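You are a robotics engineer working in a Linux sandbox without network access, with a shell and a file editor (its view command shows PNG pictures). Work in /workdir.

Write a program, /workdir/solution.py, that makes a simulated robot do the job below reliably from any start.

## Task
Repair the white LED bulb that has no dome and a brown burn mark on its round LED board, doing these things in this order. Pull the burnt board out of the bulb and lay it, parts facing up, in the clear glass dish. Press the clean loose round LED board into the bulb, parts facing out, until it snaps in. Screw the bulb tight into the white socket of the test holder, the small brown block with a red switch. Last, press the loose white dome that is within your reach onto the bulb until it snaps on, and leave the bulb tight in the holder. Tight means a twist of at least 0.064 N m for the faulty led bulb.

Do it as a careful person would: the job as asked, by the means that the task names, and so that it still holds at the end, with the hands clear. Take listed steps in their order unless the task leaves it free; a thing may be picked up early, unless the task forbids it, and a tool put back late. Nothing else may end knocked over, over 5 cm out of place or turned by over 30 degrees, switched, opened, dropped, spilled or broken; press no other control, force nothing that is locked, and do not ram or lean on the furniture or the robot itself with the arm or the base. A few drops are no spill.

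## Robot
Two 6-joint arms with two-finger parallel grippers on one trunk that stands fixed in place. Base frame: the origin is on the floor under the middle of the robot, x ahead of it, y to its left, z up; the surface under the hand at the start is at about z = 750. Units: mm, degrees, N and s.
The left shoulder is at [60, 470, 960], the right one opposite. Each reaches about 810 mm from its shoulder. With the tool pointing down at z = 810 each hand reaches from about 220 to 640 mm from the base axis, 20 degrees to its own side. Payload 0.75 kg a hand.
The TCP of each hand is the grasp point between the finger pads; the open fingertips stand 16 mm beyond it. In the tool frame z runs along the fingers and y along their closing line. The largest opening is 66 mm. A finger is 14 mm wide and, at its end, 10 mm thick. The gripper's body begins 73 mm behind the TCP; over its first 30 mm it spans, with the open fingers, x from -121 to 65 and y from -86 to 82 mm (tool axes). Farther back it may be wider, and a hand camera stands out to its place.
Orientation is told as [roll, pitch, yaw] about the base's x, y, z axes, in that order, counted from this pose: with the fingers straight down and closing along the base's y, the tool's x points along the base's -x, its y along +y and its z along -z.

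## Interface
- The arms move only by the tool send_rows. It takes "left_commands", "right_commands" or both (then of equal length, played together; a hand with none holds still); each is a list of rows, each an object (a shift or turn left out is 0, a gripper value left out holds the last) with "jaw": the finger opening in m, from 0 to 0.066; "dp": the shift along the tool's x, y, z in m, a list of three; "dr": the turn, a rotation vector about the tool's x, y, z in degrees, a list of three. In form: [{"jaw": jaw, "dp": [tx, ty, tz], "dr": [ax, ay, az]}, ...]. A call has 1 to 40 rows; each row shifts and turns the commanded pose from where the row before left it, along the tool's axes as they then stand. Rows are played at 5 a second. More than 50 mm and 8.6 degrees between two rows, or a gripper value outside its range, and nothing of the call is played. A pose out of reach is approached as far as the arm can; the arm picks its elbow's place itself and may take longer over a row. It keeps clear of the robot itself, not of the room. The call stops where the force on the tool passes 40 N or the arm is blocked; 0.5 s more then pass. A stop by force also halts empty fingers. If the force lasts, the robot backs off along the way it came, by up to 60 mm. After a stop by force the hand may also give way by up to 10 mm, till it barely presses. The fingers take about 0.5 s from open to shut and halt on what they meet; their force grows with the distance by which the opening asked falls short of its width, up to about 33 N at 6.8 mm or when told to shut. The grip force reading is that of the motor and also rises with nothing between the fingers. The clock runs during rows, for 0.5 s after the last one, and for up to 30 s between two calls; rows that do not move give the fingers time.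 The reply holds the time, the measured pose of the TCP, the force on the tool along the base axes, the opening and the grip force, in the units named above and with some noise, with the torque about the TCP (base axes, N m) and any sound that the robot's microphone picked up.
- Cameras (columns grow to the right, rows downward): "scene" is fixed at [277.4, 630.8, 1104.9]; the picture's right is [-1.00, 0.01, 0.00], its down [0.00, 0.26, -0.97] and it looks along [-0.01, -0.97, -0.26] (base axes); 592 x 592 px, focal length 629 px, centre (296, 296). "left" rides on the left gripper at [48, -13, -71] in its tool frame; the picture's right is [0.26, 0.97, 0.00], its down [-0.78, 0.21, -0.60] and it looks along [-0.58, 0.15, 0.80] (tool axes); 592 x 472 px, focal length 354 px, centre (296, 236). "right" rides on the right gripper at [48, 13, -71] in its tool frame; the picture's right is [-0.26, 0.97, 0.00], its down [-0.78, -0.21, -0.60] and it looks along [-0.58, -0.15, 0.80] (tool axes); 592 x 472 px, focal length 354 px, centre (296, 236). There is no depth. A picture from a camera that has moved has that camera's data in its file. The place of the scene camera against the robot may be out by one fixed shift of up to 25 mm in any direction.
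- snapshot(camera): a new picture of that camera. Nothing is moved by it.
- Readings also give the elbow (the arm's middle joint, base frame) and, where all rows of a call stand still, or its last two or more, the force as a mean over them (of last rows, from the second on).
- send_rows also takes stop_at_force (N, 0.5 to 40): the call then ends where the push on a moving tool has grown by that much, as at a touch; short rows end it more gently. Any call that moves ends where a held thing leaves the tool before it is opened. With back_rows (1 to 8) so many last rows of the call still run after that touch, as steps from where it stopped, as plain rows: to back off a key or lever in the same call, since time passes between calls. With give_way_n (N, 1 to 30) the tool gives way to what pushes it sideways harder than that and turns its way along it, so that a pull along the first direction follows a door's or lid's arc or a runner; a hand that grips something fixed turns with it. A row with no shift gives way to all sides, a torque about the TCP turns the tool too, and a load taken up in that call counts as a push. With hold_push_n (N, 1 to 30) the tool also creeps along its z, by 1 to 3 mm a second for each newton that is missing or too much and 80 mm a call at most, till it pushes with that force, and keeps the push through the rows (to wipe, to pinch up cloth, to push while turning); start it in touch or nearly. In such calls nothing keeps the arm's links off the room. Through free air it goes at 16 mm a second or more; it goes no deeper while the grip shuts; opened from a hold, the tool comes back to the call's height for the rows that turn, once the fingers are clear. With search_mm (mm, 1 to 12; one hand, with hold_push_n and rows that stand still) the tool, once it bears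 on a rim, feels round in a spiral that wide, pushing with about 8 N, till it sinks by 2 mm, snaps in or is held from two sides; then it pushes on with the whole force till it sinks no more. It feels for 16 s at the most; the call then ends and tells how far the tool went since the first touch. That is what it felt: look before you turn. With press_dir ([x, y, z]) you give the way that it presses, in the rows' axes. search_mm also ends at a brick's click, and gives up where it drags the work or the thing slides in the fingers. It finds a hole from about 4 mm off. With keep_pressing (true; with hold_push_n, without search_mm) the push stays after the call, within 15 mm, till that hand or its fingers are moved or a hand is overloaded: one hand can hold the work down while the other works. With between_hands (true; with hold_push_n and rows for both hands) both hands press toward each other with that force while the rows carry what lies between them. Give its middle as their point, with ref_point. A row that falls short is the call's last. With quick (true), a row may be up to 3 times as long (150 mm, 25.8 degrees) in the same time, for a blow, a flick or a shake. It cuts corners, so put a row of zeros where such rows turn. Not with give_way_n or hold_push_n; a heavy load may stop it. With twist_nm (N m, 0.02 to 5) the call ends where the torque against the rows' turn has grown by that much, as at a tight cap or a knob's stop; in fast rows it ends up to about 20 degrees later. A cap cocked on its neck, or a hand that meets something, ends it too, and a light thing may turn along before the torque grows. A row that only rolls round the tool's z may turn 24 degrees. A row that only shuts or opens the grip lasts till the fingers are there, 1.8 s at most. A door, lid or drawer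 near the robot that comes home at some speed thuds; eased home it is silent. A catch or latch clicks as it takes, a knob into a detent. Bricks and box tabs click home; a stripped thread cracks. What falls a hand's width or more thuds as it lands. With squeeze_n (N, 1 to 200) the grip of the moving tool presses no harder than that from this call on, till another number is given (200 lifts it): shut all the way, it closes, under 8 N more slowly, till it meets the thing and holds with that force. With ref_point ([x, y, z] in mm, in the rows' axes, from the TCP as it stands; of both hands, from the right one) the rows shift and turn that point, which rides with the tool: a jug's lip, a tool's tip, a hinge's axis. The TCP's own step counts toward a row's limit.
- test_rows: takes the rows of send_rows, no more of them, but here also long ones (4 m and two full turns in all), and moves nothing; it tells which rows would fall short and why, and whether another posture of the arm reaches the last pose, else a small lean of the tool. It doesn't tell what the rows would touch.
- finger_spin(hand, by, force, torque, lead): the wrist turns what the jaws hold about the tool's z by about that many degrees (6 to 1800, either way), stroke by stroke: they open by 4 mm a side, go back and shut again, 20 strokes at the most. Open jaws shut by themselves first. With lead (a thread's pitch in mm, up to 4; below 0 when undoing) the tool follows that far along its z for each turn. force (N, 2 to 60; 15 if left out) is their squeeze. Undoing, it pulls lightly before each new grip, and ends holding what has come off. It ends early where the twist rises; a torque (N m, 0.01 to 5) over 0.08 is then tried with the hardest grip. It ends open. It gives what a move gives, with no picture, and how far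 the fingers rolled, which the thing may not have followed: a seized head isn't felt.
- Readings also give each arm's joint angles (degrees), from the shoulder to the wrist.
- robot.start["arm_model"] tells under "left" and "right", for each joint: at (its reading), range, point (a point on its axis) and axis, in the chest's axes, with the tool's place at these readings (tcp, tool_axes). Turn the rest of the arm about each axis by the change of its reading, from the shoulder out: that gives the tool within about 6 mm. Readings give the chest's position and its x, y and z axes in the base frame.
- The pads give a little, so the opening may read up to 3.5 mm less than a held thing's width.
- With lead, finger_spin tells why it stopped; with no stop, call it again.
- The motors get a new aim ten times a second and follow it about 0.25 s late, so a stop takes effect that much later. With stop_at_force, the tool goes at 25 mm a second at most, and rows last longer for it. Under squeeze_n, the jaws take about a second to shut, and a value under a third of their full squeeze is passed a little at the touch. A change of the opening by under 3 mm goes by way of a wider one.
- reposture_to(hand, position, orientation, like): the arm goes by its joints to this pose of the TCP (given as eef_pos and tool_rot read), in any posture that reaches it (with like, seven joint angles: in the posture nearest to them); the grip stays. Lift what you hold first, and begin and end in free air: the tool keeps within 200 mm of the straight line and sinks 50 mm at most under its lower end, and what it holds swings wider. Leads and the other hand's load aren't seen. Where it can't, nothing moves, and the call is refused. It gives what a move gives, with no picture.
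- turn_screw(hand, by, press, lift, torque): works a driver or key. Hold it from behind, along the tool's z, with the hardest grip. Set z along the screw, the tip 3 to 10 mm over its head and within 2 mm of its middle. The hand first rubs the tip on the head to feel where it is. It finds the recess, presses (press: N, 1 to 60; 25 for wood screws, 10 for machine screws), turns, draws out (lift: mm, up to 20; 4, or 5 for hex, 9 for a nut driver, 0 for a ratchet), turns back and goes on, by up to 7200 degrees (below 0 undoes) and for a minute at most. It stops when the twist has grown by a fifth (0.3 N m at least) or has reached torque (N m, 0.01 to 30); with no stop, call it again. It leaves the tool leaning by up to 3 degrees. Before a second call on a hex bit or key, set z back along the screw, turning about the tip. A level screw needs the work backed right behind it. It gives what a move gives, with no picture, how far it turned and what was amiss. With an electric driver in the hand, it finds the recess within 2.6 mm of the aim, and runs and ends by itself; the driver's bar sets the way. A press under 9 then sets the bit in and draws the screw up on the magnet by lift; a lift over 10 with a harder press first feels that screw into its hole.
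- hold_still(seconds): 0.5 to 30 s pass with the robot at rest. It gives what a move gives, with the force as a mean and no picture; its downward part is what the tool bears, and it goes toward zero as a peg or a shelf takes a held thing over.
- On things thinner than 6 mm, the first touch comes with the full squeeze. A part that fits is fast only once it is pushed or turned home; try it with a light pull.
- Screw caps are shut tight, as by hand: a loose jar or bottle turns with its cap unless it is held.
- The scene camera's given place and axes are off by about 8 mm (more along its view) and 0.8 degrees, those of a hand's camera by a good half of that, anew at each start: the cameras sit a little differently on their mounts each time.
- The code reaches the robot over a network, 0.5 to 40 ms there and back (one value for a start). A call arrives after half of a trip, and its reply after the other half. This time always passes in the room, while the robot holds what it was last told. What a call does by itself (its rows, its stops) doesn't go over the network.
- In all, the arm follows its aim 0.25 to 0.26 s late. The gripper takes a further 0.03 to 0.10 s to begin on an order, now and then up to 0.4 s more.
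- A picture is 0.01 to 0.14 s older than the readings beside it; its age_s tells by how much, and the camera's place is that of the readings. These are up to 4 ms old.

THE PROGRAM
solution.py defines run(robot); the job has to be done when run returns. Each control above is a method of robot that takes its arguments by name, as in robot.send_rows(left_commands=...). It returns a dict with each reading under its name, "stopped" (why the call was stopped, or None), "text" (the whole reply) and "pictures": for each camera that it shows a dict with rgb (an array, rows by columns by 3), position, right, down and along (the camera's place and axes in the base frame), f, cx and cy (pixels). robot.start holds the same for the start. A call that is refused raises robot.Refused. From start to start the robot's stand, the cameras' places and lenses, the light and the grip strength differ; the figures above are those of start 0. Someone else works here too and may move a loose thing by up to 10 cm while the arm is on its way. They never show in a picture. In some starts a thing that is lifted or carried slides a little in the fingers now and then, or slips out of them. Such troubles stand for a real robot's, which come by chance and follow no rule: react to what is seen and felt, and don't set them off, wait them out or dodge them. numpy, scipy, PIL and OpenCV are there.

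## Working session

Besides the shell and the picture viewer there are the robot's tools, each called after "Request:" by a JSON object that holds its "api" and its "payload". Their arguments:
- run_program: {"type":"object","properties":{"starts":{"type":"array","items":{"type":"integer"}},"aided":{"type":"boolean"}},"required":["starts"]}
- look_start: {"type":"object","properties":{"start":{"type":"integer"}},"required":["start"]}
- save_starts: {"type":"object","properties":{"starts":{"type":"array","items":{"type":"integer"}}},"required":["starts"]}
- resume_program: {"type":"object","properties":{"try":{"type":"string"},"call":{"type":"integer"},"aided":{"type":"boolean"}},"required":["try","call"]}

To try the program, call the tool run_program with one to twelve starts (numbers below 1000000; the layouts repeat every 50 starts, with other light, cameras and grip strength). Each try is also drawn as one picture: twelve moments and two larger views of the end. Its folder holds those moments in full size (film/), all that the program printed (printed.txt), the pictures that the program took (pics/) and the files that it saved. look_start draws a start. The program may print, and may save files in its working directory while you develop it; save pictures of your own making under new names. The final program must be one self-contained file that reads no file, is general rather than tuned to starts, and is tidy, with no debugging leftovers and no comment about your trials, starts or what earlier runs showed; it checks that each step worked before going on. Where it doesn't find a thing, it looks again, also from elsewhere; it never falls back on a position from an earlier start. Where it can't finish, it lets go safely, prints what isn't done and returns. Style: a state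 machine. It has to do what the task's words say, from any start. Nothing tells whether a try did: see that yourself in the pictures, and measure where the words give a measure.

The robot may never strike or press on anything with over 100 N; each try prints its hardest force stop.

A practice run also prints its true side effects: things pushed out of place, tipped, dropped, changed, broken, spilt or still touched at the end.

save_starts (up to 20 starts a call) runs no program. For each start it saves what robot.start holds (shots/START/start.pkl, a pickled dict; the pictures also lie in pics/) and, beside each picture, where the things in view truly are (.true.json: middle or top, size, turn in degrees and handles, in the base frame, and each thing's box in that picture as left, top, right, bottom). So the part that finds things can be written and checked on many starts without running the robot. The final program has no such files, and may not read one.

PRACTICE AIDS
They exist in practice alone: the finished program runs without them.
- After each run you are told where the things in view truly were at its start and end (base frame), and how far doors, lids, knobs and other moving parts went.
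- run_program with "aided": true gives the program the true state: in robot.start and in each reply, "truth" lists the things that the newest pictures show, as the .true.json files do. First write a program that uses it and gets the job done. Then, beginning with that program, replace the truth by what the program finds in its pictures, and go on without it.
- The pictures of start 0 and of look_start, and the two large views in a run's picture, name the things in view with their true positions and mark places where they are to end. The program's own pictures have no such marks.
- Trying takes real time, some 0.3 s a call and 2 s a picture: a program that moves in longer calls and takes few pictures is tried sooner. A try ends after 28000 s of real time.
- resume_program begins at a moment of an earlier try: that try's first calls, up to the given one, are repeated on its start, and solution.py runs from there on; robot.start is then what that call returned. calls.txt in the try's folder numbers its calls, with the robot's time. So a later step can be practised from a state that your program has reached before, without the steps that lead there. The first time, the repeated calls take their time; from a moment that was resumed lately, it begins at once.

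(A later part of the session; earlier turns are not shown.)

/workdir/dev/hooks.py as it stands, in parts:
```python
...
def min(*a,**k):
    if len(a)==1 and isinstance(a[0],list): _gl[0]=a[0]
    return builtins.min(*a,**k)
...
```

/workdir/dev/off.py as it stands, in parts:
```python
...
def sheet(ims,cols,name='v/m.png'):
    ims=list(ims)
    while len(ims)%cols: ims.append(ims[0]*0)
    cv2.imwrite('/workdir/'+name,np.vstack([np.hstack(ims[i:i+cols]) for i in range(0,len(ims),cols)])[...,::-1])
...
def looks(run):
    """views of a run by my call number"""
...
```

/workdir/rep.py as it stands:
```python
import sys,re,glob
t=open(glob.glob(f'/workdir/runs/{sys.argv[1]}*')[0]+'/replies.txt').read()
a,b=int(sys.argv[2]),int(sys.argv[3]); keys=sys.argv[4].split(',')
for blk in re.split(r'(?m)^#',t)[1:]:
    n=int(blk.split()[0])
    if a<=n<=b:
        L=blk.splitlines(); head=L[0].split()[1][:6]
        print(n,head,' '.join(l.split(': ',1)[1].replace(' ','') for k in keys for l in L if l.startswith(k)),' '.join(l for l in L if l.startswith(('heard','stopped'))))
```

Request:
{"api": "run_program", "payload": {"starts": [14,15,16,17,18,19,20,21,22,23,24,25], "aided": true}}

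```text
start 14: the program ran to its end; ended at 721 s after 705 calls; force stops 0; side effects: none; picture: runs/048_start14/film.png
truly, at the start (base frame, mm): faulty led bulb middle [320.0, 0.0, 786.0], turned -90.0 degrees; faulty led board middle [320.0, 0.0, 827.0], turned -90.0 degrees; glass dish middle [320.0, -200.0, 763.0], turned -90.0 degrees; bulb test holder middle [497.0, 169.0, 775.0], turned -90.0 degrees; bulb diffuser middle [310.0, 120.0, 768.0], turned -90.0 degrees; new led board middle [300.0, -100.0, 757.0], turned -90.0 degrees; black crocodile clip middle [473.0, -89.0, 754.0], turned 176.0 degrees; bulb test switch middle [496.0, 136.0, 778.0], turned to -12.0 degrees (shut -12.0, open 12.0); green hook clip middle [489.0, -45.0, 753.0], turned 99.0 degrees; yellow hook clip middle [501.0, -43.0, 753.0], turned 96.0 degrees; red hook clip middle [515.0, -54.0, 753.0], turned 103.0 degrees; green hook clip lead middle [571.0, -200.0, 752.0]; bulb test holder cord middle [491.0, 279.0, 767.0]; yellow hook clip lead middle [575.0, -197.0, 752.0]; red lead plug middle [537.0, -55.0, 754.0], turned 104.0 degrees; red hook clip lead middle [584.0, -200.0, 752.0]
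truly, at the end (base frame, mm): faulty led bulb middle [497.0, 200.0, 813.0], turned 171.0 degrees; faulty led board middle [322.0, -198.0, 761.0], turned -87.0 degrees; glass dish middle [320.0, -200.0, 763.0], turned -90.0 degrees; bulb test holder middle [497.0, 169.0, 775.0], turned -90.0 degrees; new led board middle [497.0, 200.0, 853.0], turned 173.0 degrees; bulb test switch middle [496.0, 136.0, 778.0], turned to -12.0 degrees (shut -12.0, open 12.0); hot air wand middle [574.0, 210.0, 780.0], turned 90.0 degrees; bulb test holder cord middle [491.0, 279.0, 767.0]; bulb test holder plug middle [515.0, 352.0, 781.0], turned 0.0 degrees; bulb diffuser middle [310.0, 120.0, 768.0], turned -90.0 degrees; usb lead socket middle [527.0, -26.0, 754.0], turned 95.0 degrees; yellow hook clip middle [501.0, -43.0, 753.0], turned 96.0 degrees; green hook clip middle [489.0, -45.0, 753.0], turned 99.0 degrees; red lead plug middle [537.0, -55.0, 754.0], turned 104.0 degrees; red hook clip middle [515.0, -54.0, 753.0], turned 103.0 degrees; hot air hose middle [636.0, -41.0, 765.0]
truly, parts that move: bulb test switch turns from -12 (shut) to 12 (open) degrees: -12 at the start, -12 to -12 on the way, -12 at the end
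Could not pull the burnt board out of the bulb: the burnt board does not come loose.
Could not pull the burnt board out of the bulb: the burnt board does not come loose.
Could not screw the bulb tight: the bulb does not come tight.
Could not screw the bulb tight: the bulb does not come tight.
Could not screw the bulb tight: the bulb does not come tight.
Could not screw the bulb tight: the bulb does not come tight.
Not done: screw the bulb tight.
Not done: press the dome onto the bulb.
sounds ['pop', 'snap', 'pop', 'snap'] reseats 0

start 15: the program ran to its end; ended at 754 s after 729 calls; force stops 0; side effects: none; picture: runs/048_start15/film.png
truly, at the start (base frame, mm): faulty led bulb middle [420.0, 50.0, 786.0], turned -90.0 degrees; faulty led board middle [420.0, 50.0, 827.0], turned -90.0 degrees; glass dish middle [420.0, -150.0, 763.0], turned -90.0 degrees; bulb test holder middle [597.0, 220.0, 775.0], turned -90.0 degrees; new led board middle [400.0, -50.0, 757.0], turned -90.0 degrees; bulb diffuser middle [410.0, 170.0, 768.0], turned -90.0 degrees; black crocodile clip middle [573.0, -39.0, 754.0], turned 176.0 degrees; green hook clip middle [589.0, 5.0, 753.0], turned 99.0 degrees; yellow hook clip middle [601.0, 7.0, 753.0], turned 96.0 degrees; red hook clip middle [615.0, -4.0, 753.0], turned 103.0 degrees; usb lead socket middle [627.0, 24.0, 754.0], turned 95.0 degrees; red lead plug middle [637.0, -5.0, 754.0], turned 104.0 degrees; bulb test switch middle [596.0, 186.0, 778.0], turned to -12.0 degrees (shut -12.0, open 12.0); green hook clip lead middle [671.0, -150.0, 752.0]; yellow hook clip lead middle [675.0, -147.0, 752.0]; red hook clip lead middle [684.0, -149.0, 752.0]
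truly, at the end (base frame, mm): faulty led bulb middle [597.0, 250.0, 812.0], turned 107.0 degrees; faulty led board middle [422.0, -148.0, 761.0], turned -90.0 degrees; glass dish middle [420.0, -150.0, 763.0], turned -90.0 degrees; bulb test holder middle [597.0, 220.0, 775.0], turned -90.0 degrees; new led board middle [597.0, 250.0, 853.0], turned 107.0 degrees; bulb test switch middle [596.0, 186.0, 778.0], turned to -12.0 degrees (shut -12.0, open 12.0); hot air wand middle [674.0, 260.0, 780.0], turned 90.0 degrees; bulb diffuser middle [410.0, 170.0, 768.0], turned -90.0 degrees; usb lead socket middle [627.0, 24.0, 754.0], turned 95.0 degrees; yellow hook clip middle [601.0, 7.0, 753.0], turned 96.0 degrees; green hook clip middle [589.0, 5.0, 753.0], turned 99.0 degrees; red lead plug middle [637.0, -5.0, 754.0], turned 104.0 degrees; red hook clip middle [615.0, -4.0, 753.0], turned 103.0 degrees; hot air hose middle [736.0, 9.0, 765.0]; black crocodile clip middle [573.0, -39.0, 754.0], turned 176.0 degrees; usb lead socket lead middle [698.0, -120.0, 752.0]
truly, parts that move: bulb test switch turns from -12 (shut) to 12 (open) degrees: -12 at the start, -12 to -12 on the way, -12 at the end; tweezer leaf turns from 0 (shut) to 4 (open) degrees: -0 at the start, -0 to -0 on the way, -0 at the end; white cupboard door turns from 0 (shut) to 100 (open) degrees: 0 at the start, 0 to 0 on the way, 0 at the end
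Could not screw the bulb tight: the bulb does not come tight.
Could not screw the bulb tight: the bulb does not come tight.
Could not screw the bulb tight: the bulb does not come tight.
Could not screw the bulb tight: the bulb does not come tight.
Not done: screw the bulb tight.
Not done: press the dome onto the bulb.
sounds ['pop', 'snap'] reseats 1

start 16: the program ran to its end; ended at 697 s after 691 calls; force stops 0; side effects: none; picture: runs/048_start16/film.png
truly, at the start (base frame, mm): faulty led bulb middle [370.0, 50.0, 786.0], turned -90.0 degrees; faulty led board middle [370.0, 50.0, 827.0], turned -90.0 degrees; glass dish middle [370.0, -150.0, 763.0], turned -90.0 degrees; bulb test holder middle [547.0, 220.0, 775.0], turned -90.0 degrees; new led board middle [350.0, -50.0, 757.0], turned -90.0 degrees; bulb diffuser middle [360.0, 170.0, 768.0], turned -90.0 degrees; black crocodile clip middle [523.0, -39.0, 754.0], turned 176.0 degrees; bulb test switch middle [546.0, 186.0, 778.0], turned to -12.0 degrees (shut -12.0, open 12.0); green hook clip middle [539.0, 5.0, 753.0], turned 99.0 degrees; yellow hook clip middle [551.0, 7.0, 753.0], turned 96.0 degrees; red hook clip middle [565.0, -4.0, 753.0], turned 103.0 degrees; bulb test holder cord middle [541.0, 329.0, 767.0]; usb lead socket middle [577.0, 24.0, 754.0], turned 95.0 degrees; red lead plug middle [587.0, -5.0, 754.0], turned 104.0 degrees; hot air wand middle [624.0, 260.0, 780.0], turned 90.0 degrees; green hook clip lead middle [621.0, -150.0, 752.0]
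truly, at the end (base frame, mm): faulty led bulb middle [547.0, 250.0, 813.0], turned 157.0 degrees; faulty led board middle [373.0, -148.0, 761.0], turned -88.0 degrees; glass dish middle [370.0, -150.0, 763.0], turned -90.0 degrees; bulb test holder middle [547.0, 220.0, 775.0], turned -90.0 degrees; new led board middle [547.0, 250.0, 853.0], turned 158.0 degrees; bulb test switch middle [546.0, 186.0, 778.0], turned to -12.0 degrees (shut -12.0, open 12.0); hot air wand middle [624.0, 260.0, 780.0], turned 90.0 degrees; bulb test holder cord middle [541.0, 329.0, 767.0]; bulb diffuser middle [360.0, 170.0, 768.0], turned -90.0 degrees; usb lead socket middle [577.0, 24.0, 754.0], turned 95.0 degrees; yellow hook clip middle [551.0, 7.0, 753.0], turned 96.0 degrees; green hook clip middle [539.0, 5.0, 753.0], turned 99.0 degrees; red lead plug middle [587.0, -5.0, 754.0], turned 104.0 degrees; red hook clip middle [565.0, -4.0, 753.0], turned 103.0 degrees; hot air hose middle [686.0, 9.0, 765.0]; black crocodile clip middle [523.0, -39.0, 754.0], turned 176.0 degrees
truly, parts that move: bulb test switch turns from -12 (shut) to 12 (open) degrees: -12 at the start, -12 to -12 on the way, -12 at the end; tweezer leaf turns from 0 (shut) to 4 (open) degrees: -0 at the start, -0 to -0 on the way, -0 at the end
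Could not screw the bulb tight: the bulb does not come tight.
Could not screw the bulb tight: the bulb does not come tight.
Could not screw the bulb tight: the bulb does not come tight.
Could not screw the bulb tight: the bulb does not come tight.
Not done: screw the bulb tight.
Not done: press the dome onto the bulb.
sounds ['pop', 'snap'] reseats 0

start 17: the program ran to its end; ended at 397 s after 371 calls; force stops 0; side effects: none; picture: runs/048_start17/film.png
truly, at the start (base frame, mm): faulty led bulb middle [370.0, 0.0, 786.0], turned -90.0 degrees; faulty led board middle [370.0, 0.0, 827.0], turned -90.0 degrees; glass dish middle [370.0, -200.0, 763.0], turned -90.0 degrees; bulb test holder middle [547.0, 169.0, 775.0], turned -90.0 degrees; bulb diffuser middle [360.0, 120.0, 768.0], turned -90.0 degrees; bulb test switch middle [546.0, 136.0, 778.0], turned to -12.0 degrees (shut -12.0, open 12.0); new led board middle [350.0, -100.0, 757.0], turned -90.0 degrees; bulb test holder cord middle [541.0, 279.0, 767.0]; hot air wand middle [624.0, 210.0, 780.0], turned 90.0 degrees; bulb test holder plug middle [565.0, 352.0, 781.0], turned 0.0 degrees; black crocodile clip middle [523.0, -89.0, 754.0], turned 176.0 degrees; green hook clip middle [539.0, -45.0, 753.0], turned 99.0 degrees; yellow hook clip middle [551.0, -43.0, 753.0], turned 96.0 degrees; usb lead socket middle [577.0, -26.0, 754.0], turned 95.0 degrees; red hook clip middle [565.0, -54.0, 753.0], turned 103.0 degrees; red lead plug middle [587.0, -55.0, 754.0], turned 104.0 degrees
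truly, at the end (base frame, mm): faulty led bulb middle [547.0, 200.0, 812.0], turned -3.0 degrees; faulty led board middle [370.0, -198.0, 761.0], turned -83.0 degrees; glass dish middle [370.0, -200.0, 763.0], turned -90.0 degrees; bulb test holder middle [547.0, 169.0, 775.0], turned -90.0 degrees; new led board middle [547.0, 200.0, 854.0], turned 41.0 degrees; bulb test switch middle [546.0, 136.0, 778.0], turned to -12.0 degrees (shut -12.0, open 12.0); hot air wand middle [624.0, 210.0, 780.0], turned 90.0 degrees; bulb test holder cord middle [541.0, 279.0, 767.0]; bulb test holder plug middle [565.0, 352.0, 781.0], turned 0.0 degrees; bulb diffuser middle [360.0, 120.0, 768.0], turned -90.0 degrees; usb lead socket middle [577.0, -26.0, 754.0], turned 95.0 degrees; yellow hook clip middle [551.0, -43.0, 753.0], turned 96.0 degrees; green hook clip middle [539.0, -45.0, 753.0], turned 99.0 degrees; red lead plug middle [587.0, -55.0, 754.0], turned 104.0 degrees; red hook clip middle [565.0, -54.0, 753.0], turned 103.0 degrees; hot air hose middle [686.0, -41.0, 765.0]
truly, parts that move: bulb test switch turns from -12 (shut) to 12 (open) degrees: -12 at the start, -12 to -12 on the way, -12 at the end; white cupboard door turns from 0 (shut) to 100 (open) degrees: 0 at the start, 0 to 0 on the way, 0 at the end
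Could not screw the bulb tight: the bulb does not show in the socket.
Could not screw the bulb tight: the bulb does not show in the socket.
Could not screw the bulb tight: the bulb does not show in the socket.
Could not screw the bulb tight: the bulb does not show in the socket.
Not done: screw the bulb tight.
Not done: press the dome onto the bulb.
sounds ['pop', 'snap', 'pop'] reseats 0

start 18: the program ran to its end; ended at 661 s after 687 calls; force stops 0; side effects: none; picture: runs/048_start18/film.png
truly, at the start (base frame, mm): faulty led bulb middle [320.0, -50.0, 786.0], turned -90.0 degrees; faulty led board middle [320.0, -50.0, 827.0], turned -90.0 degrees; glass dish middle [320.0, -250.0, 763.0], turned -90.0 degrees; bulb test holder middle [497.0, 120.0, 775.0], turned -90.0 degrees; black crocodile clip middle [473.0, -139.0, 754.0], turned 176.0 degrees; new led board middle [300.0, -150.0, 757.0], turned -90.0 degrees; green hook clip middle [489.0, -95.0, 753.0], turned 99.0 degrees; yellow hook clip middle [501.0, -93.0, 753.0], turned 96.0 degrees; red hook clip middle [515.0, -104.0, 753.0], turned 103.0 degrees; bulb diffuser middle [310.0, 70.0, 768.0], turned -90.0 degrees; red lead plug middle [537.0, -105.0, 754.0], turned 104.0 degrees; green hook clip lead middle [571.0, -250.0, 752.0]; yellow hook clip lead middle [575.0, -247.0, 752.0]; usb lead socket middle [527.0, -76.0, 754.0], turned 95.0 degrees; red hook clip lead middle [584.0, -249.0, 752.0]; black crocodile clip lead middle [591.0, -233.0, 753.0]
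truly, at the end (base frame, mm): faulty led bulb middle [497.0, 150.0, 812.0], turned 164.0 degrees; faulty led board middle [323.0, -249.0, 761.0], turned -84.0 degrees; glass dish middle [320.0, -250.0, 763.0], turned -90.0 degrees; bulb test holder middle [497.0, 120.0, 775.0], turned -90.0 degrees; new led board middle [497.0, 150.0, 853.0], turned 153.0 degrees; hot air wand middle [574.0, 160.0, 780.0], turned 90.0 degrees; bulb test holder cord middle [491.0, 229.0, 767.0]; bulb diffuser middle [310.0, 70.0, 768.0], turned -90.0 degrees; usb lead socket middle [527.0, -76.0, 754.0], turned 95.0 degrees; yellow hook clip middle [501.0, -93.0, 753.0], turned 96.0 degrees; green hook clip middle [489.0, -95.0, 753.0], turned 99.0 degrees; red lead plug middle [537.0, -105.0, 754.0], turned 104.0 degrees; red hook clip middle [515.0, -104.0, 753.0], turned 103.0 degrees; hot air hose middle [636.0, -91.0, 765.0]; black crocodile clip middle [473.0, -139.0, 754.0], turned 176.0 degrees; red tester clip middle [534.0, -448.0, 755.0], turned -98.0 degrees
truly, parts that move: bulb test switch turns from -12 (shut) to 12 (open) degrees: -12 at the start, -12 to -12 on the way, -12 at the end
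Could not screw the bulb tight: the bulb does not come tight.
Could not screw the bulb tight: the bulb does not come tight.
Could not screw the bulb tight: the bulb does not come tight.
Could not screw the bulb tight: the bulb does not come tight.
Not done: screw the bulb tight.
Not done: press the dome onto the bulb.
sounds ['pop', 'snap'] reseats 0

start 19: the program ran to its end; ended at 750 s after 757 calls; force stops 0; side effects: none; picture: runs/048_start19/film.png
truly, at the start (base frame, mm): faulty led bulb middle [420.0, 0.0, 786.0], turned -90.0 degrees; faulty led board middle [420.0, 0.0, 827.0], turned -90.0 degrees; glass dish middle [420.0, -200.0, 763.0], turned -90.0 degrees; bulb test holder middle [597.0, 170.0, 775.0], turned -90.0 degrees; bulb diffuser middle [410.0, 120.0, 768.0], turned -90.0 degrees; new led board middle [400.0, -100.0, 757.0], turned -90.0 degrees; bulb test switch middle [596.0, 136.0, 778.0], turned to -12.0 degrees (shut -12.0, open 12.0); black crocodile clip middle [573.0, -89.0, 754.0], turned 176.0 degrees; green hook clip middle [589.0, -45.0, 753.0], turned 99.0 degrees; yellow hook clip middle [601.0, -43.0, 753.0], turned 96.0 degrees; bulb test holder cord middle [591.0, 279.0, 767.0]; red hook clip middle [615.0, -54.0, 753.0], turned 103.0 degrees; usb lead socket middle [627.0, -26.0, 754.0], turned 95.0 degrees; red lead plug middle [637.0, -55.0, 754.0], turned 104.0 degrees; hot air wand middle [674.0, 210.0, 780.0], turned 90.0 degrees; bulb test holder plug middle [615.0, 352.0, 781.0], turned 0.0 degrees
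truly, at the end (base frame, mm): faulty led bulb middle [597.0, 200.0, 812.0], turned 111.0 degrees; faulty led board middle [422.0, -198.0, 761.0], turned -89.0 degrees; glass dish middle [420.0, -200.0, 763.0], turned -90.0 degrees; bulb test holder middle [597.0, 170.0, 775.0], turned -90.0 degrees; new led board middle [597.0, 200.0, 853.0], turned 125.0 degrees; bulb test switch middle [596.0, 136.0, 778.0], turned to -12.0 degrees (shut -12.0, open 12.0); hot air wand middle [674.0, 210.0, 780.0], turned 90.0 degrees; bulb test holder cord middle [591.0, 279.0, 767.0]; bulb test holder plug middle [615.0, 352.0, 781.0], turned 0.0 degrees; bulb diffuser middle [410.0, 120.0, 768.0], turned -90.0 degrees; usb lead socket middle [627.0, -26.0, 754.0], turned 95.0 degrees; yellow hook clip middle [601.0, -43.0, 753.0], turned 96.0 degrees; green hook clip middle [589.0, -45.0, 753.0], turned 99.0 degrees; red lead plug middle [637.0, -55.0, 754.0], turned 104.0 degrees; red hook clip middle [615.0, -54.0, 753.0], turned 103.0 degrees; hot air hose middle [736.0, -41.0, 765.0]
truly, parts that move: bulb test switch turns from -12 (shut) to 12 (open) degrees: -12 at the start, -12 to -12 on the way, -12 at the end; white cupboard door turns from 0 (shut) to 100 (open) degrees: 0 at the start, 0 to 0 on the way, 0 at the end
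Could not press the clean board into the bulb: the clean board did not snap in.
Could not screw the bulb tight: the bulb does not come tight.
Could not screw the bulb tight: the bulb does not come tight.
Could not screw the bulb tight: the bulb does not come tight.
Could not screw the bulb tight: the bulb does not come tight.
Not done: screw the bulb tight.
Not done: press the dome onto the bulb.
sounds ['pop', 'snap'] reseats 0

start 20: the program ran to its end; ended at 688 s after 696 calls; force stops 1, the hardest at 40 N; side effects: none; picture: runs/048_start20/film.png
truly, at the start (base frame, mm): faulty led bulb middle [320.0, 0.0, 786.0], turned -90.0 degrees; faulty led board middle [320.0, 0.0, 827.0], turned -90.0 degrees; glass dish middle [320.0, -200.0, 763.0], turned -90.0 degrees; bulb test holder middle [497.0, 169.0, 775.0], turned -90.0 degrees; bulb diffuser middle [310.0, 120.0, 768.0], turned -90.0 degrees; bulb test switch middle [496.0, 136.0, 778.0], turned to -12.0 degrees (shut -12.0, open 12.0); bulb test holder cord middle [491.0, 279.0, 767.0]; hot air wand middle [574.0, 210.0, 780.0], turned 90.0 degrees; bulb test holder plug middle [515.0, 352.0, 781.0], turned 0.0 degrees; new led board middle [300.0, -100.0, 757.0], turned -90.0 degrees; black crocodile clip middle [473.0, -89.0, 754.0], turned 176.0 degrees; green hook clip middle [489.0, -45.0, 753.0], turned 99.0 degrees; usb lead socket middle [527.0, -26.0, 754.0], turned 95.0 degrees; yellow hook clip middle [501.0, -43.0, 753.0], turned 96.0 degrees; red hook clip middle [515.0, -54.0, 753.0], turned 103.0 degrees; red lead plug middle [537.0, -55.0, 754.0], turned 104.0 degrees
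truly, at the end (base frame, mm): faulty led bulb middle [497.0, 200.0, 812.0], turned 154.0 degrees; faulty led board middle [322.0, -199.0, 761.0], turned -86.0 degrees; glass dish middle [320.0, -200.0, 763.0], turned -90.0 degrees; bulb test holder middle [497.0, 169.0, 775.0], turned -90.0 degrees; new led board middle [497.0, 200.0, 853.0], turned 152.0 degrees; bulb test switch middle [496.0, 136.0, 778.0], turned to -12.0 degrees (shut -12.0, open 12.0); hot air wand middle [574.0, 210.0, 780.0], turned 90.0 degrees; bulb test holder cord middle [491.0, 279.0, 767.0]; bulb test holder plug middle [515.0, 352.0, 781.0], turned 0.0 degrees; bulb diffuser middle [310.0, 120.0, 768.0], turned -90.0 degrees; usb lead socket middle [527.0, -26.0, 754.0], turned 95.0 degrees; yellow hook clip middle [501.0, -43.0, 753.0], turned 96.0 degrees; green hook clip middle [489.0, -45.0, 753.0], turned 99.0 degrees; red lead plug middle [537.0, -55.0, 754.0], turned 104.0 degrees; red hook clip middle [515.0, -54.0, 753.0], turned 103.0 degrees; hot air hose middle [636.0, -41.0, 765.0]
truly, parts that move: bulb test switch turns from -12 (shut) to 12 (open) degrees: -12 at the start, -12 to -12 on the way, -12 at the end
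Could not set the bulb in the socket: the left hand was stopped in row 1 (left hand): the force on the tool passed its limit at 40 N (the readings are from after the stop); the commanded pose is now the measured one.
Could not screw the bulb tight: the bulb does not come tight.
Could not screw the bulb tight: the bulb does not come tight.
Could not screw the bulb tight: the bulb does not come tight.
Could not screw the bulb tight: the bulb does not come tight.
Not done: screw the bulb tight.
Not done: press the dome onto the bulb.
sounds ['pop', 'snap'] reseats 0

start 21: the program ran to its end; ended at 467 s after 451 calls; force stops 0; side effects: none; picture: runs/048_start21/film.png
truly, at the start (base frame, mm): faulty led bulb middle [420.0, 50.0, 786.0], turned -90.0 degrees; faulty led board middle [420.0, 50.0, 827.0], turned -90.0 degrees; glass dish middle [420.0, -150.0, 763.0], turned -90.0 degrees; bulb test holder middle [597.0, 220.0, 775.0], turned -90.0 degrees; bulb diffuser middle [410.0, 170.0, 768.0], turned -90.0 degrees; new led board middle [400.0, -50.0, 757.0], turned -90.0 degrees; bulb test switch middle [596.0, 186.0, 778.0], turned to -12.0 degrees (shut -12.0, open 12.0); bulb test holder cord middle [591.0, 329.0, 767.0]; black crocodile clip middle [573.0, -39.0, 754.0], turned 176.0 degrees; green hook clip middle [589.0, 5.0, 753.0], turned 99.0 degrees; yellow hook clip middle [601.0, 7.0, 753.0], turned 96.0 degrees; bulb test holder plug middle [615.0, 402.0, 781.0], turned 0.0 degrees; red hook clip middle [615.0, -4.0, 753.0], turned 103.0 degrees; hot air wand middle [674.0, 260.0, 780.0], turned 90.0 degrees; red lead plug middle [637.0, -5.0, 754.0], turned 104.0 degrees; usb lead socket middle [627.0, 24.0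, 754.0], turned 95.0 degrees
truly, at the end (base frame, mm): faulty led bulb middle [597.0, 250.0, 812.0], turned 93.0 degrees; faulty led board middle [423.0, -148.0, 761.0], turned -87.0 degrees; glass dish middle [420.0, -150.0, 763.0], turned -90.0 degrees; bulb test holder middle [597.0, 220.0, 775.0], turned -90.0 degrees; new led board middle [597.0, 250.0, 854.0], turned 96.0 degrees; bulb test switch middle [596.0, 186.0, 778.0], turned to -12.0 degrees (shut -12.0, open 12.0); hot air wand middle [674.0, 260.0, 780.0], turned 90.0 degrees; bulb test holder cord middle [591.0, 329.0, 767.0]; bulb diffuser middle [410.0, 170.0, 768.0], turned -90.0 degrees; usb lead socket middle [627.0, 24.0, 754.0], turned 95.0 degrees; yellow hook clip middle [601.0, 7.0, 753.0], turned 96.0 degrees; green hook clip middle [589.0, 5.0, 753.0], turned 99.0 degrees; red lead plug middle [637.0, -5.0, 754.0], turned 104.0 degrees; red hook clip middle [615.0, -4.0, 753.0], turned 103.0 degrees; hot air hose middle [736.0, 9.0, 765.0]; black crocodile clip middle [573.0, -39.0, 754.0], turned 176.0 degrees
truly, parts that move: bulb test switch turns from -12 (shut) to 12 (open) degrees: -12 at the start, -12 to -12 on the way, -12 at the end
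Could not screw the bulb tight: the bulb does not show in the socket.
Could not screw the bulb tight: the bulb does not show in the socket.
Could not screw the bulb tight: the bulb does not show in the socket.
Could not screw the bulb tight: the bulb does not show in the socket.
Not done: screw the bulb tight.
Not done: press the dome onto the bulb.
sounds ['pop', 'snap', 'pop'] reseats 0

start 22: the program ran to its end; ended at 741 s after 678 calls; force stops 0; side effects: none; picture: runs/048_start22/film.png
truly, at the start (base frame, mm): faulty led bulb middle [370.0, 50.0, 786.0], turned -90.0 degrees; faulty led board middle [370.0, 50.0, 827.0], turned -90.0 degrees; glass dish middle [370.0, -150.0, 763.0], turned -90.0 degrees; bulb test holder middle [547.0, 219.0, 775.0], turned -90.0 degrees; bulb diffuser middle [360.0, 170.0, 768.0], turned -90.0 degrees; new led board middle [350.0, -50.0, 757.0], turned -90.0 degrees; bulb test switch middle [546.0, 186.0, 778.0], turned to -12.0 degrees (shut -12.0, open 12.0); bulb test holder cord middle [541.0, 329.0, 767.0]; bulb test holder plug middle [565.0, 402.0, 781.0], turned 0.0 degrees; hot air wand middle [624.0, 260.0, 780.0], turned 90.0 degrees; black crocodile clip middle [523.0, -39.0, 754.0], turned 176.0 degrees; green hook clip middle [539.0, 5.0, 753.0], turned 99.0 degrees; yellow hook clip middle [551.0, 7.0, 753.0], turned 96.0 degrees; usb lead socket middle [577.0, 24.0, 754.0], turned 95.0 degrees; red hook clip middle [565.0, -4.0, 753.0], turned 103.0 degrees
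truly, at the end (base frame, mm): faulty led bulb middle [547.0, 250.0, 812.0], turned 117.0 degrees; faulty led board middle [372.0, -146.0, 761.0], turned -88.0 degrees; glass dish middle [370.0, -150.0, 763.0], turned -90.0 degrees; bulb test holder middle [547.0, 219.0, 775.0], turned -90.0 degrees; new led board middle [547.0, 250.0, 854.0], turned 127.0 degrees; bulb test switch middle [546.0, 186.0, 778.0], turned to -12.0 degrees (shut -12.0, open 12.0); hot air wand middle [624.0, 260.0, 780.0], turned 90.0 degrees; bulb test holder cord middle [541.0, 329.0, 767.0]; bulb test holder plug middle [565.0, 402.0, 781.0], turned 0.0 degrees; bulb diffuser middle [360.0, 170.0, 768.0], turned -90.0 degrees; usb lead socket middle [577.0, 24.0, 754.0], turned 95.0 degrees; yellow hook clip middle [551.0, 7.0, 753.0], turned 96.0 degrees; green hook clip middle [539.0, 5.0, 753.0], turned 99.0 degrees; red lead plug middle [587.0, -5.0, 754.0], turned 104.0 degrees; red hook clip middle [565.0, -4.0, 753.0], turned 103.0 degrees; hot air hose middle [686.0, 9.0, 765.0]
truly, parts that move: bulb test switch turns from -12 (shut) to 12 (open) degrees: -12 at the start, -12 to -12 on the way, -12 at the end; white cupboard door turns from 0 (shut) to 100 (open) degrees: 0 at the start, 0 to 0 on the way, 0 at the end
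Could not press the clean board into the bulb: the clean board did not snap in.
Could not set the bulb in the socket: the bulb does not go into the socket.
Could not screw the bulb tight: the bulb does not come tight.
Could not screw the bulb tight: the bulb does not come tight.
Could not screw the bulb tight: the bulb does not come tight.
Could not screw the bulb tight: the bulb does not show in the socket.
Not done: screw the bulb tight.
Not done: press the dome onto the bulb.
sounds ['pop', 'snap', 'pop'] reseats 0

start 23: the program ran to its end; ended at 692 s after 716 calls; force stops 0; side effects: none; picture: runs/048_start23/film.png
truly, at the start (base frame, mm): faulty led bulb middle [370.0, 0.0, 786.0], turned -90.0 degrees; faulty led board middle [370.0, 0.0, 827.0], turned -90.0 degrees; glass dish middle [370.0, -200.0, 763.0], turned -90.0 degrees; bulb test holder middle [547.0, 169.0, 775.0], turned -90.0 degrees; bulb diffuser middle [360.0, 120.0, 768.0], turned -90.0 degrees; bulb test holder cord middle [541.0, 279.0, 767.0]; bulb test switch middle [546.0, 136.0, 778.0], turned to -12.0 degrees (shut -12.0, open 12.0); bulb test holder plug middle [565.0, 352.0, 781.0], turned 0.0 degrees; hot air wand middle [624.0, 210.0, 780.0], turned 90.0 degrees; new led board middle [350.0, -100.0, 757.0], turned -90.0 degrees; usb lead socket middle [577.0, -26.0, 754.0], turned 95.0 degrees; green hook clip middle [539.0, -45.0, 753.0], turned 99.0 degrees; yellow hook clip middle [551.0, -43.0, 753.0], turned 96.0 degrees; red hook clip middle [565.0, -54.0, 753.0], turned 103.0 degrees; red lead plug middle [587.0, -55.0, 754.0], turned 104.0 degrees; black crocodile clip middle [523.0, -89.0, 754.0], turned 176.0 degrees
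truly, at the end (base frame, mm): faulty led bulb middle [547.0, 200.0, 813.0], turned 121.0 degrees; faulty led board middle [371.0, -198.0, 761.0], turned -89.0 degrees; glass dish middle [370.0, -200.0, 763.0], turned -90.0 degrees; bulb test holder middle [547.0, 169.0, 775.0], turned -90.0 degrees; new led board middle [547.0, 200.0, 853.0], turned 163.0 degrees; bulb test switch middle [546.0, 136.0, 778.0], turned to -12.0 degrees (shut -12.0, open 12.0); hot air wand middle [624.0, 210.0, 780.0], turned 90.0 degrees; bulb diffuser middle [360.0, 120.0, 768.0], turned -90.0 degrees; usb lead socket middle [577.0, -26.0, 754.0], turned 95.0 degrees; yellow hook clip middle [551.0, -43.0, 753.0], turned 96.0 degrees; green hook clip middle [539.0, -45.0, 753.0], turned 99.0 degrees; red lead plug middle [587.0, -55.0, 754.0], turned 104.0 degrees; red hook clip middle [565.0, -54.0, 753.0], turned 103.0 degrees; hot air hose middle [686.0, -41.0, 765.0]; black crocodile clip middle [523.0, -89.0, 754.0], turned 176.0 degrees; driver chip middle [533.0, -520.0, 751.0], turned -50.0 degrees
truly, parts that move: bulb test switch turns from -12 (shut) to 12 (open) degrees: -12 at the start, -12 to -12 on the way, -12 at the end
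Could not screw the bulb tight: the bulb does not come tight.
Could not screw the bulb tight: the bulb does not come tight.
Could not screw the bulb tight: the bulb does not come tight.
Could not screw the bulb tight: the bulb does not come tight.
Not done: screw the bulb tight.
Not done: press the dome onto the bulb.
sounds ['pop', 'snap'] reseats 0

start 24: the program ran to its end; ended at 674 s after 669 calls; force stops 0; side effects: none; picture: runs/048_start24/film.png
truly, at the start (base frame, mm): faulty led bulb middle [320.0, -50.0, 786.0], turned -90.0 degrees; faulty led board middle [320.0, -50.0, 827.0], turned -90.0 degrees; glass dish middle [320.0, -250.0, 763.0], turned -90.0 degrees; bulb test holder middle [497.0, 119.0, 775.0], turned -90.0 degrees; bulb diffuser middle [310.0, 70.0, 768.0], turned -90.0 degrees; bulb test switch middle [496.0, 86.0, 778.0], turned to -12.0 degrees (shut -12.0, open 12.0); new led board middle [300.0, -150.0, 757.0], turned -90.0 degrees; green hook clip middle [489.0, -95.0, 753.0], turned 99.0 degrees; bulb test holder cord middle [491.0, 229.0, 767.0]; yellow hook clip middle [501.0, -93.0, 753.0], turned 96.0 degrees; black crocodile clip middle [473.0, -139.0, 754.0], turned 176.0 degrees; usb lead socket middle [527.0, -76.0, 754.0], turned 95.0 degrees; hot air wand middle [574.0, 160.0, 780.0], turned 90.0 degrees; red hook clip middle [515.0, -104.0, 753.0], turned 103.0 degrees; red lead plug middle [537.0, -105.0, 754.0], turned 104.0 degrees; bulb test holder plug middle [515.0, 302.0, 781.0], turned 0.0 degrees
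truly, at the end (base frame, mm): faulty led bulb middle [497.0, 150.0, 812.0], turned 171.0 degrees; faulty led board middle [324.0, -248.0, 761.0], turned -90.0 degrees; glass dish middle [320.0, -250.0, 763.0], turned -90.0 degrees; bulb test holder middle [497.0, 119.0, 775.0], turned -90.0 degrees; new led board middle [497.0, 150.0, 853.0], turned 171.0 degrees; bulb test switch middle [496.0, 86.0, 778.0], turned to -12.0 degrees (shut -12.0, open 12.0); hot air wand middle [574.0, 160.0, 780.0], turned 90.0 degrees; bulb test holder cord middle [491.0, 229.0, 767.0]; bulb diffuser middle [310.0, 70.0, 768.0], turned -90.0 degrees; usb lead socket middle [527.0, -76.0, 754.0], turned 95.0 degrees; yellow hook clip middle [501.0, -93.0, 753.0], turned 96.0 degrees; green hook clip middle [489.0, -95.0, 753.0], turned 99.0 degrees; red lead plug middle [537.0, -105.0, 754.0], turned 104.0 degrees; red hook clip middle [515.0, -104.0, 753.0], turned 103.0 degrees; hot air hose middle [636.0, -91.0, 765.0]; black crocodile clip middle [473.0, -139.0, 754.0], turned 176.0 degrees
truly, parts that move: bulb test switch turns from -12 (shut) to 12 (open) degrees: -12 at the start, -12 to -12 on the way, -12 at the end
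Could not screw the bulb tight: the bulb does not come tight.
Could not screw the bulb tight: the bulb does not come tight.
Could not screw the bulb tight: the bulb does not come tight.
Could not screw the bulb tight: the bulb does not come tight.
Not done: screw the bulb tight.
Not done: press the dome onto the bulb.
sounds ['pop', 'snap'] reseats 0

start 25: the program ran to its end; ended at 703 s after 727 calls; force stops 0; side effects: none; picture: runs/048_start25/film.png
truly, at the start (base frame, mm): faulty led bulb middle [420.0, 0.0, 786.0], turned -90.0 degrees; faulty led board middle [420.0, 0.0, 827.0], turned -90.0 degrees; glass dish middle [420.0, -200.0, 763.0], turned -90.0 degrees; bulb test holder middle [597.0, 169.0, 775.0], turned -90.0 degrees; new led board middle [400.0, -100.0, 757.0], turned -90.0 degrees; bulb diffuser middle [410.0, 120.0, 768.0], turned -90.0 degrees; black crocodile clip middle [573.0, -89.0, 754.0], turned 176.0 degrees; green hook clip middle [589.0, -45.0, 753.0], turned 99.0 degrees; yellow hook clip middle [601.0, -43.0, 753.0], turned 96.0 degrees; red hook clip middle [615.0, -54.0, 753.0], turned 103.0 degrees; green hook clip lead middle [671.0, -200.0, 752.0]; red lead plug middle [637.0, -55.0, 754.0], turned 104.0 degrees; yellow hook clip lead middle [675.0, -197.0, 752.0]; black tester clip middle [646.0, -341.0, 755.0], turned -56.0 degrees; usb lead socket middle [627.0, -26.0, 754.0], turned 95.0 degrees; red hook clip lead middle [684.0, -200.0, 752.0]
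truly, at the end (base frame, mm): faulty led bulb middle [597.0, 200.0, 812.0], turned 96.0 degrees; faulty led board middle [421.0, -199.0, 761.0], turned -89.0 degrees; glass dish middle [420.0, -200.0, 763.0], turned -90.0 degrees; bulb test holder middle [597.0, 169.0, 775.0], turned -90.0 degrees; new led board middle [597.0, 200.0, 853.0], turned 115.0 degrees; bulb test switch middle [596.0, 136.0, 778.0], turned to -12.0 degrees (shut -12.0, open 12.0); hot air wand middle [674.0, 210.0, 780.0], turned 90.0 degrees; bulb test holder cord middle [591.0, 279.0, 767.0]; bulb diffuser middle [410.0, 120.0, 768.0], turned -90.0 degrees; usb lead socket middle [627.0, -26.0, 754.0], turned 95.0 degrees; yellow hook clip middle [601.0, -43.0, 753.0], turned 96.0 degrees; green hook clip middle [589.0, -45.0, 753.0], turned 99.0 degrees; red lead plug middle [637.0, -55.0, 754.0], turned 104.0 degrees; red hook clip middle [615.0, -54.0, 753.0], turned 103.0 degrees; hot air hose middle [736.0, -41.0, 765.0]; black crocodile clip middle [573.0, -89.0, 754.0], turned 176.0 degrees
truly, parts that move: bulb test switch turns from -12 (shut) to 12 (open) degrees: -12 at the start, -12 to -12 on the way, -12 at the end
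Could not screw the bulb tight: the bulb does not come tight.
Could not screw the bulb tight: the bulb does not come tight.
Could not screw the bulb tight: the bulb does not come tight.
Could not screw the bulb tight: the bulb does not come tight.
Not done: screw the bulb tight.
Not done: press the dome onto the bulb.
sounds ['pop', 'snap'] reseats 0
```

```bash
cd /workdir && for s in 16 17 21 24; do grep -h stroke runs/048_start$s/log.txt | head -12 | awk '{printf "%s/%s/%s ",$5,$8,$11}'; echo; done; n=$(grep -h '== SCREW_BULB call' runs/048_start16/log.txt | awk '{print $4}'); python3 rep.py 048_start16 $((n+50)) $((n+82)) left_tool_rot,left_moment,left_width,left_ft,stopped | cut -c1-120
```

```text
100/0.00/-108.0 103/0.00/149.0 102/0.00/47.0 108/0.00/-56.0 98/0.00/-159.0 45/-0.31/157.0 -3/-0.12/159.0 2/-0.35/157.0 -2/-0.14/159.0 2/-0.35/157.0 -1/-0.21/157.0 -2/-0.14/159.0 
102/0.00/177.0 108/0.00/72.0 108/0.00/-34.0 99/0.00/-140.0 108/0.00/114.0 109/0.00/8.0 3/-0.57/-3.0 1/-0.48/-3.0 
107/0.00/-180.0 108/0.00/74.0 105/0.00/-29.0 99/0.00/-132.0 105/0.00/125.0 30/-0.36/93.0 -2/-0.16/93.0 -2/-0.15/93.0 4/-0.18/94.0 1/-0.25/93.0 0/-0.23/93.0 -1/-0.26/93.0 
106/0.00/-115.0 105/0.00/140.0 104/0.00/35.0 104/0.00/-67.0 102/0.00/-171.0 19/-0.46/171.0 -3/-0.12/173.0 -2/-0.15/172.0 -1/-0.09/173.0 5/-0.17/171.0 -2/-0.11/173.0 -2/-0.08/172.0 
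245 send_r [1.7,8.7,-175.0] [-0.21,-0.29,0.02] 66.1 [-8.9,4.4,-1.8] 
246 snapsh  
247 send_r [6.5,-6.0,-53.2] [-0.07,-0.34,-0.05] 66.1 [-11.7,5.8,-2.7] 
248 repost [6.3,-6.2,-52.1] [0.04,-0.21,-0.09] 66.1 [5.6,-2.7,-3.5] 
249 send_r [6.2,-6.1,-52.1] [-0.18,-0.32,-0.06] 66.1 [-9.9,6.7,-1.8] 
250 send_r [6.2,-6.1,-52.1] [-0.19,-0.3,-0.05] 66.1 [-13.7,6.6,-3.1] 
251 send_r [6.2,-6.1,-52.1] [0.05,0.02,0.01] 66.1 [-4.5,1.9,0.8] 
252 send_r [6.2,-6.1,-52.0] [0.11,0.2,0.02] 66.1 [0.6,-2.0,0.5] 
253 send_r [6.8,-5.9,-55.8] [0.05,0.19,0.03] 66.1 [4.6,-2.3,2.1] 
254 send_r [6.7,-5.9,-56.1] [0.15,0.02,-0.01] 55.8 [3.6,-2.2,1.6] 
255 send_r [3.6,7.6,-161.0] [-0.22,0.31,0.1] 55.3 [1.4,-2.0,0.5] 
256 send_r [1.7,8.7,-175.4] [0.01,-0.2,0.02] 65.8 [-0.9,-0.4,-1.0] 
257 send_r [1.6,8.6,-175.6] [-0.05,-0.28,-0.02] 65.8 [-1.3,0.2,-1.7] 
258 snapsh  
259 send_r [6.4,-6.2,-52.6] [-0.05,-0.31,-0.05] 65.8 [-2.2,0.9,-1.0] 
260 repost [6.1,-5.9,-51.9] [0.09,0.14,0.0] 65.8 [2.0,0.3,-5.9] 
261 send_r [6.2,-6.1,-51.9] [0.18,0.33,0.01] 65.8 [6.1,-3.3,0.1] 
262 send_r [6.7,-5.7,-55.6] [-0.21,-0.19,0.06] 65.8 [-5.1,2.7,-1.1] 
263 send_r [6.6,-5.7,-56.2] [-0.06,-0.44,-0.03] 55.8 [-12.0,5.3,1.1] 
264 send_r [8.6,1.0,-105.4] [-0.21,-0.22,-0.11] 55.7 [-6.9,2.1,-0.3] thetorquegrewbytheamountasked;thecommandedposeisnow
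265 send_r [8.5,1.4,-108.7] [0.22,0.24,0.43] 55.7 [9.4,-5.8,3.7] 
266 send_r [7.8,3.8,-124.1] [0.18,0.29,0.04] 66.0 [5.6,-3.2,1.7] 
267 send_r [7.8,3.8,-124.1] [0.15,0.29,0.08] 66.0 [5.0,-4.0,1.8] 
268 snapsh  
269 send_r [6.0,-6.0,-52.7] [-0.04,-0.19,-0.08] 66.0 [-5.4,1.9,-0.6] 
270 repost [6.5,-6.6,-52.3] [0.09,0.37,0.04] 66.0 [12.7,-6.8,-1.5] 
271 send_r [6.5,-6.5,-52.2] [-0.11,-0.35,0.03] 66.0 [-9.8,5.0,-1.1] 
272 send_r [6.4,-6.3,-52.2] [-0.11,-0.29,-0.01] 66.0 [-8.1,3.0,-2.9] 
273 send_r [6.4,-6.3,-52.2] [-0.15,-0.33,0.04] 66.0 [-4.3,2.2,-2.6] 
274 send_r [6.7,-5.7,-55.8] [-0.05,-0.02,0.03] 66.0 [-1.8,0.1,-1.8] 
275 send_r [6.7,-5.9,-56.0] [0.05,-0.57,0.0] 56.2 [-2.2,0.0,-0.1] 
276 send_r [7.4,-5.3,-61.5] [0.17,-0.03,-0.11] 56.7 [3.7,-2.0,-0.6] thetorquegrewbytheamountasked;thecommandedposeisnowt
277 send_r [7.4,-4.9,-65.6] [-0.15,-0.35,0.14] 56.8 [-5.0,1.2,0.2] 
```

```bash
cd /workdir && for s in 17 21 22; do n=$(awk '/^#/{n=substr($1,2)} /heard: pop/{m=n} END{print m}' runs/048_start$s/replies.txt); echo "-- $s pop at $n"; python3 rep.py 048_start$s $((n-4)) $((n+2)) left_eef,left_tool_rot,left_moment,left_width,left_ft,stopped | cut -c1-130; grep 'in socket' runs/048_start$s/log.txt | head -2; done
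cat > t.py <<'E'
exec(open('dev/off.py').read())
import re
ims=[]
for s in (17,21,22):
    run=f'048_start{s}'; V=looks(run); t=open(f'runs/{run}/replies.txt').read()
    n=[int(re.match(r'\d+',b)[0]) for b in t.split('\n#')[1:] if 'heard: pop' in b][-1]
    ks=[max(k for k in V if k<n),min(k for k in V if k>n)]
    for k in ks: ims.append(V[k].rgb[:330,100:500].copy())
sheet([ims[i] for i in (0,2,4,1,3,5)],3)
E
python3 t.py
```

```text
-- 17 pop at 171
167 send_r [368.3,5.9,790.9] [-7.0,-66.4,-58.3] [-0.01,-0.01,0.0] 36.2 [-0.2,-0.3,-0.7] 
168 send_r [368.3,5.9,790.9] [-7.0,-66.4,-58.3] [0.04,-0.04,0.02] 36.2 [-0.1,0.7,0.0] 
169 send_r [368.3,5.9,790.9] [-7.0,-66.4,-58.3] [0.01,-0.01,0.0] 36.2 [-0.3,0.5,-0.4] 
170 send_r [368.0,5.7,790.9] [-7.0,-66.4,-58.5] [0.06,0.03,0.07] 36.2 [-0.6,-0.3,0.2] heard: snap
171 send_r [367.4,5.1,791.2] [-7.0,-66.4,-58.4] [-0.04,-0.11,-0.1] 36.2 [-0.1,-0.4,0.6] heard: pop
172 send_r [367.8,5.3,791.3] [-7.2,-66.5,-58.0] [-0.12,-0.03,-0.09] 36.2 [0.3,0.2,-0.4] 
173 send_r [367.9,5.3,791.3] [-7.2,-66.5,-58.0] [-0.1,-0.04,-0.12] 36.2 [0.7,0.7,0.1] 
  in socket [ 0.1 -0.2  0.1] [-0.1 -0.1] faubulb=[547.0, 200.0, 818.0] t0 y-77.0
  in socket [ 0.4 -0.3 -6. ] [-0.1 -0.1] faubulb=[547.0, 200.0, 813.0] t0 y3.0
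-- 21 pop at 172
168 send_r [438.7,64.9,790.4] [-10.4,-65.0,-49.9] [-0.02,0.02,0.0] 37.0 [0.1,0.0,0.2] 
169 send_r [438.7,64.9,790.4] [-10.4,-65.0,-49.9] [-0.02,0.01,0.0] 37.0 [1.3,-0.8,-0.8] 
170 send_r [438.7,64.9,790.4] [-10.4,-65.0,-49.9] [-0.04,0.05,0.07] 37.0 [-0.1,0.5,0.0] 
171 send_r [438.6,64.9,790.3] [-10.1,-65.0,-50.2] [-0.16,-0.09,0.02] 37.0 [0.9,0.2,0.0] heard: snap
172 send_r [438.4,64.7,790.3] [-9.9,-65.0,-50.5] [-0.03,-0.05,-0.05] 37.0 [-0.5,1.3,-0.6] heard: pop
173 send_r [438.4,64.7,790.3] [-9.9,-65.0,-50.5] [0.02,-0.03,-0.05] 37.0 [-0.2,0.1,-0.2] 
174 send_r [438.5,64.8,790.3] [-9.9,-65.0,-50.5] [-0.01,-0.04,-0.04] 37.0 [-0.6,0.5,-1.1] 
  in socket [ 1.3 -0.5 -1.4] [ 0.3 -0.1] faubulb=[597.0, 250.0, 818.0] t0 y-73.0
  in socket [ 1.2 -0.6 -7. ] [ 0.1 -0. ] faubulb=[597.0, 250.0, 812.0] t0 y93.0
-- 22 pop at 214
210 send_r [371.6,57.9,792.2] [-3.0,-67.1,-61.0] [-0.22,-0.06,0.07] 35.9 [-0.4,-0.7,-3.2] 
211 send_r [371.3,58.4,791.3] [-3.0,-66.8,-61.0] [-0.4,-0.17,-0.03] 35.9 [-0.3,-1.4,-4.2] 
212 send_r [371.2,58.5,791.2] [-3.0,-66.8,-60.9] [0.35,0.16,0.05] 35.9 [0.7,-0.1,-2.3] 
213 send_r [371.1,58.5,791.1] [-3.3,-66.8,-60.6] [0.15,0.12,0.07] 35.9 [1.0,0.0,-1.6] heard: snap
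214 send_r [371.3,57.9,791.9] [-3.6,-67.1,-60.4] [0.19,0.13,0.05] 35.9 [0.0,1.1,-1.7] heard: pop
215 send_r [371.5,57.9,792.1] [-3.5,-67.1,-60.5] [0.19,0.1,0.05] 35.9 [0.0,0.3,-1.7] 
216 send_r [371.6,57.8,792.3] [-3.5,-67.2,-60.5] [0.19,0.09,0.01] 35.9 [-0.2,-0.7,-2.1] 
  in socket [ 0.3 -0.4 -0.5] [-0.1  0. ] faubulb=[547.0, 250.0, 818.0] t0 y-63.0
  in socket [ 0.5 -0.3 -6.1] [-0.2 -0. ] faubulb=[547.0, 250.0, 812.0] t0 y117.0
```

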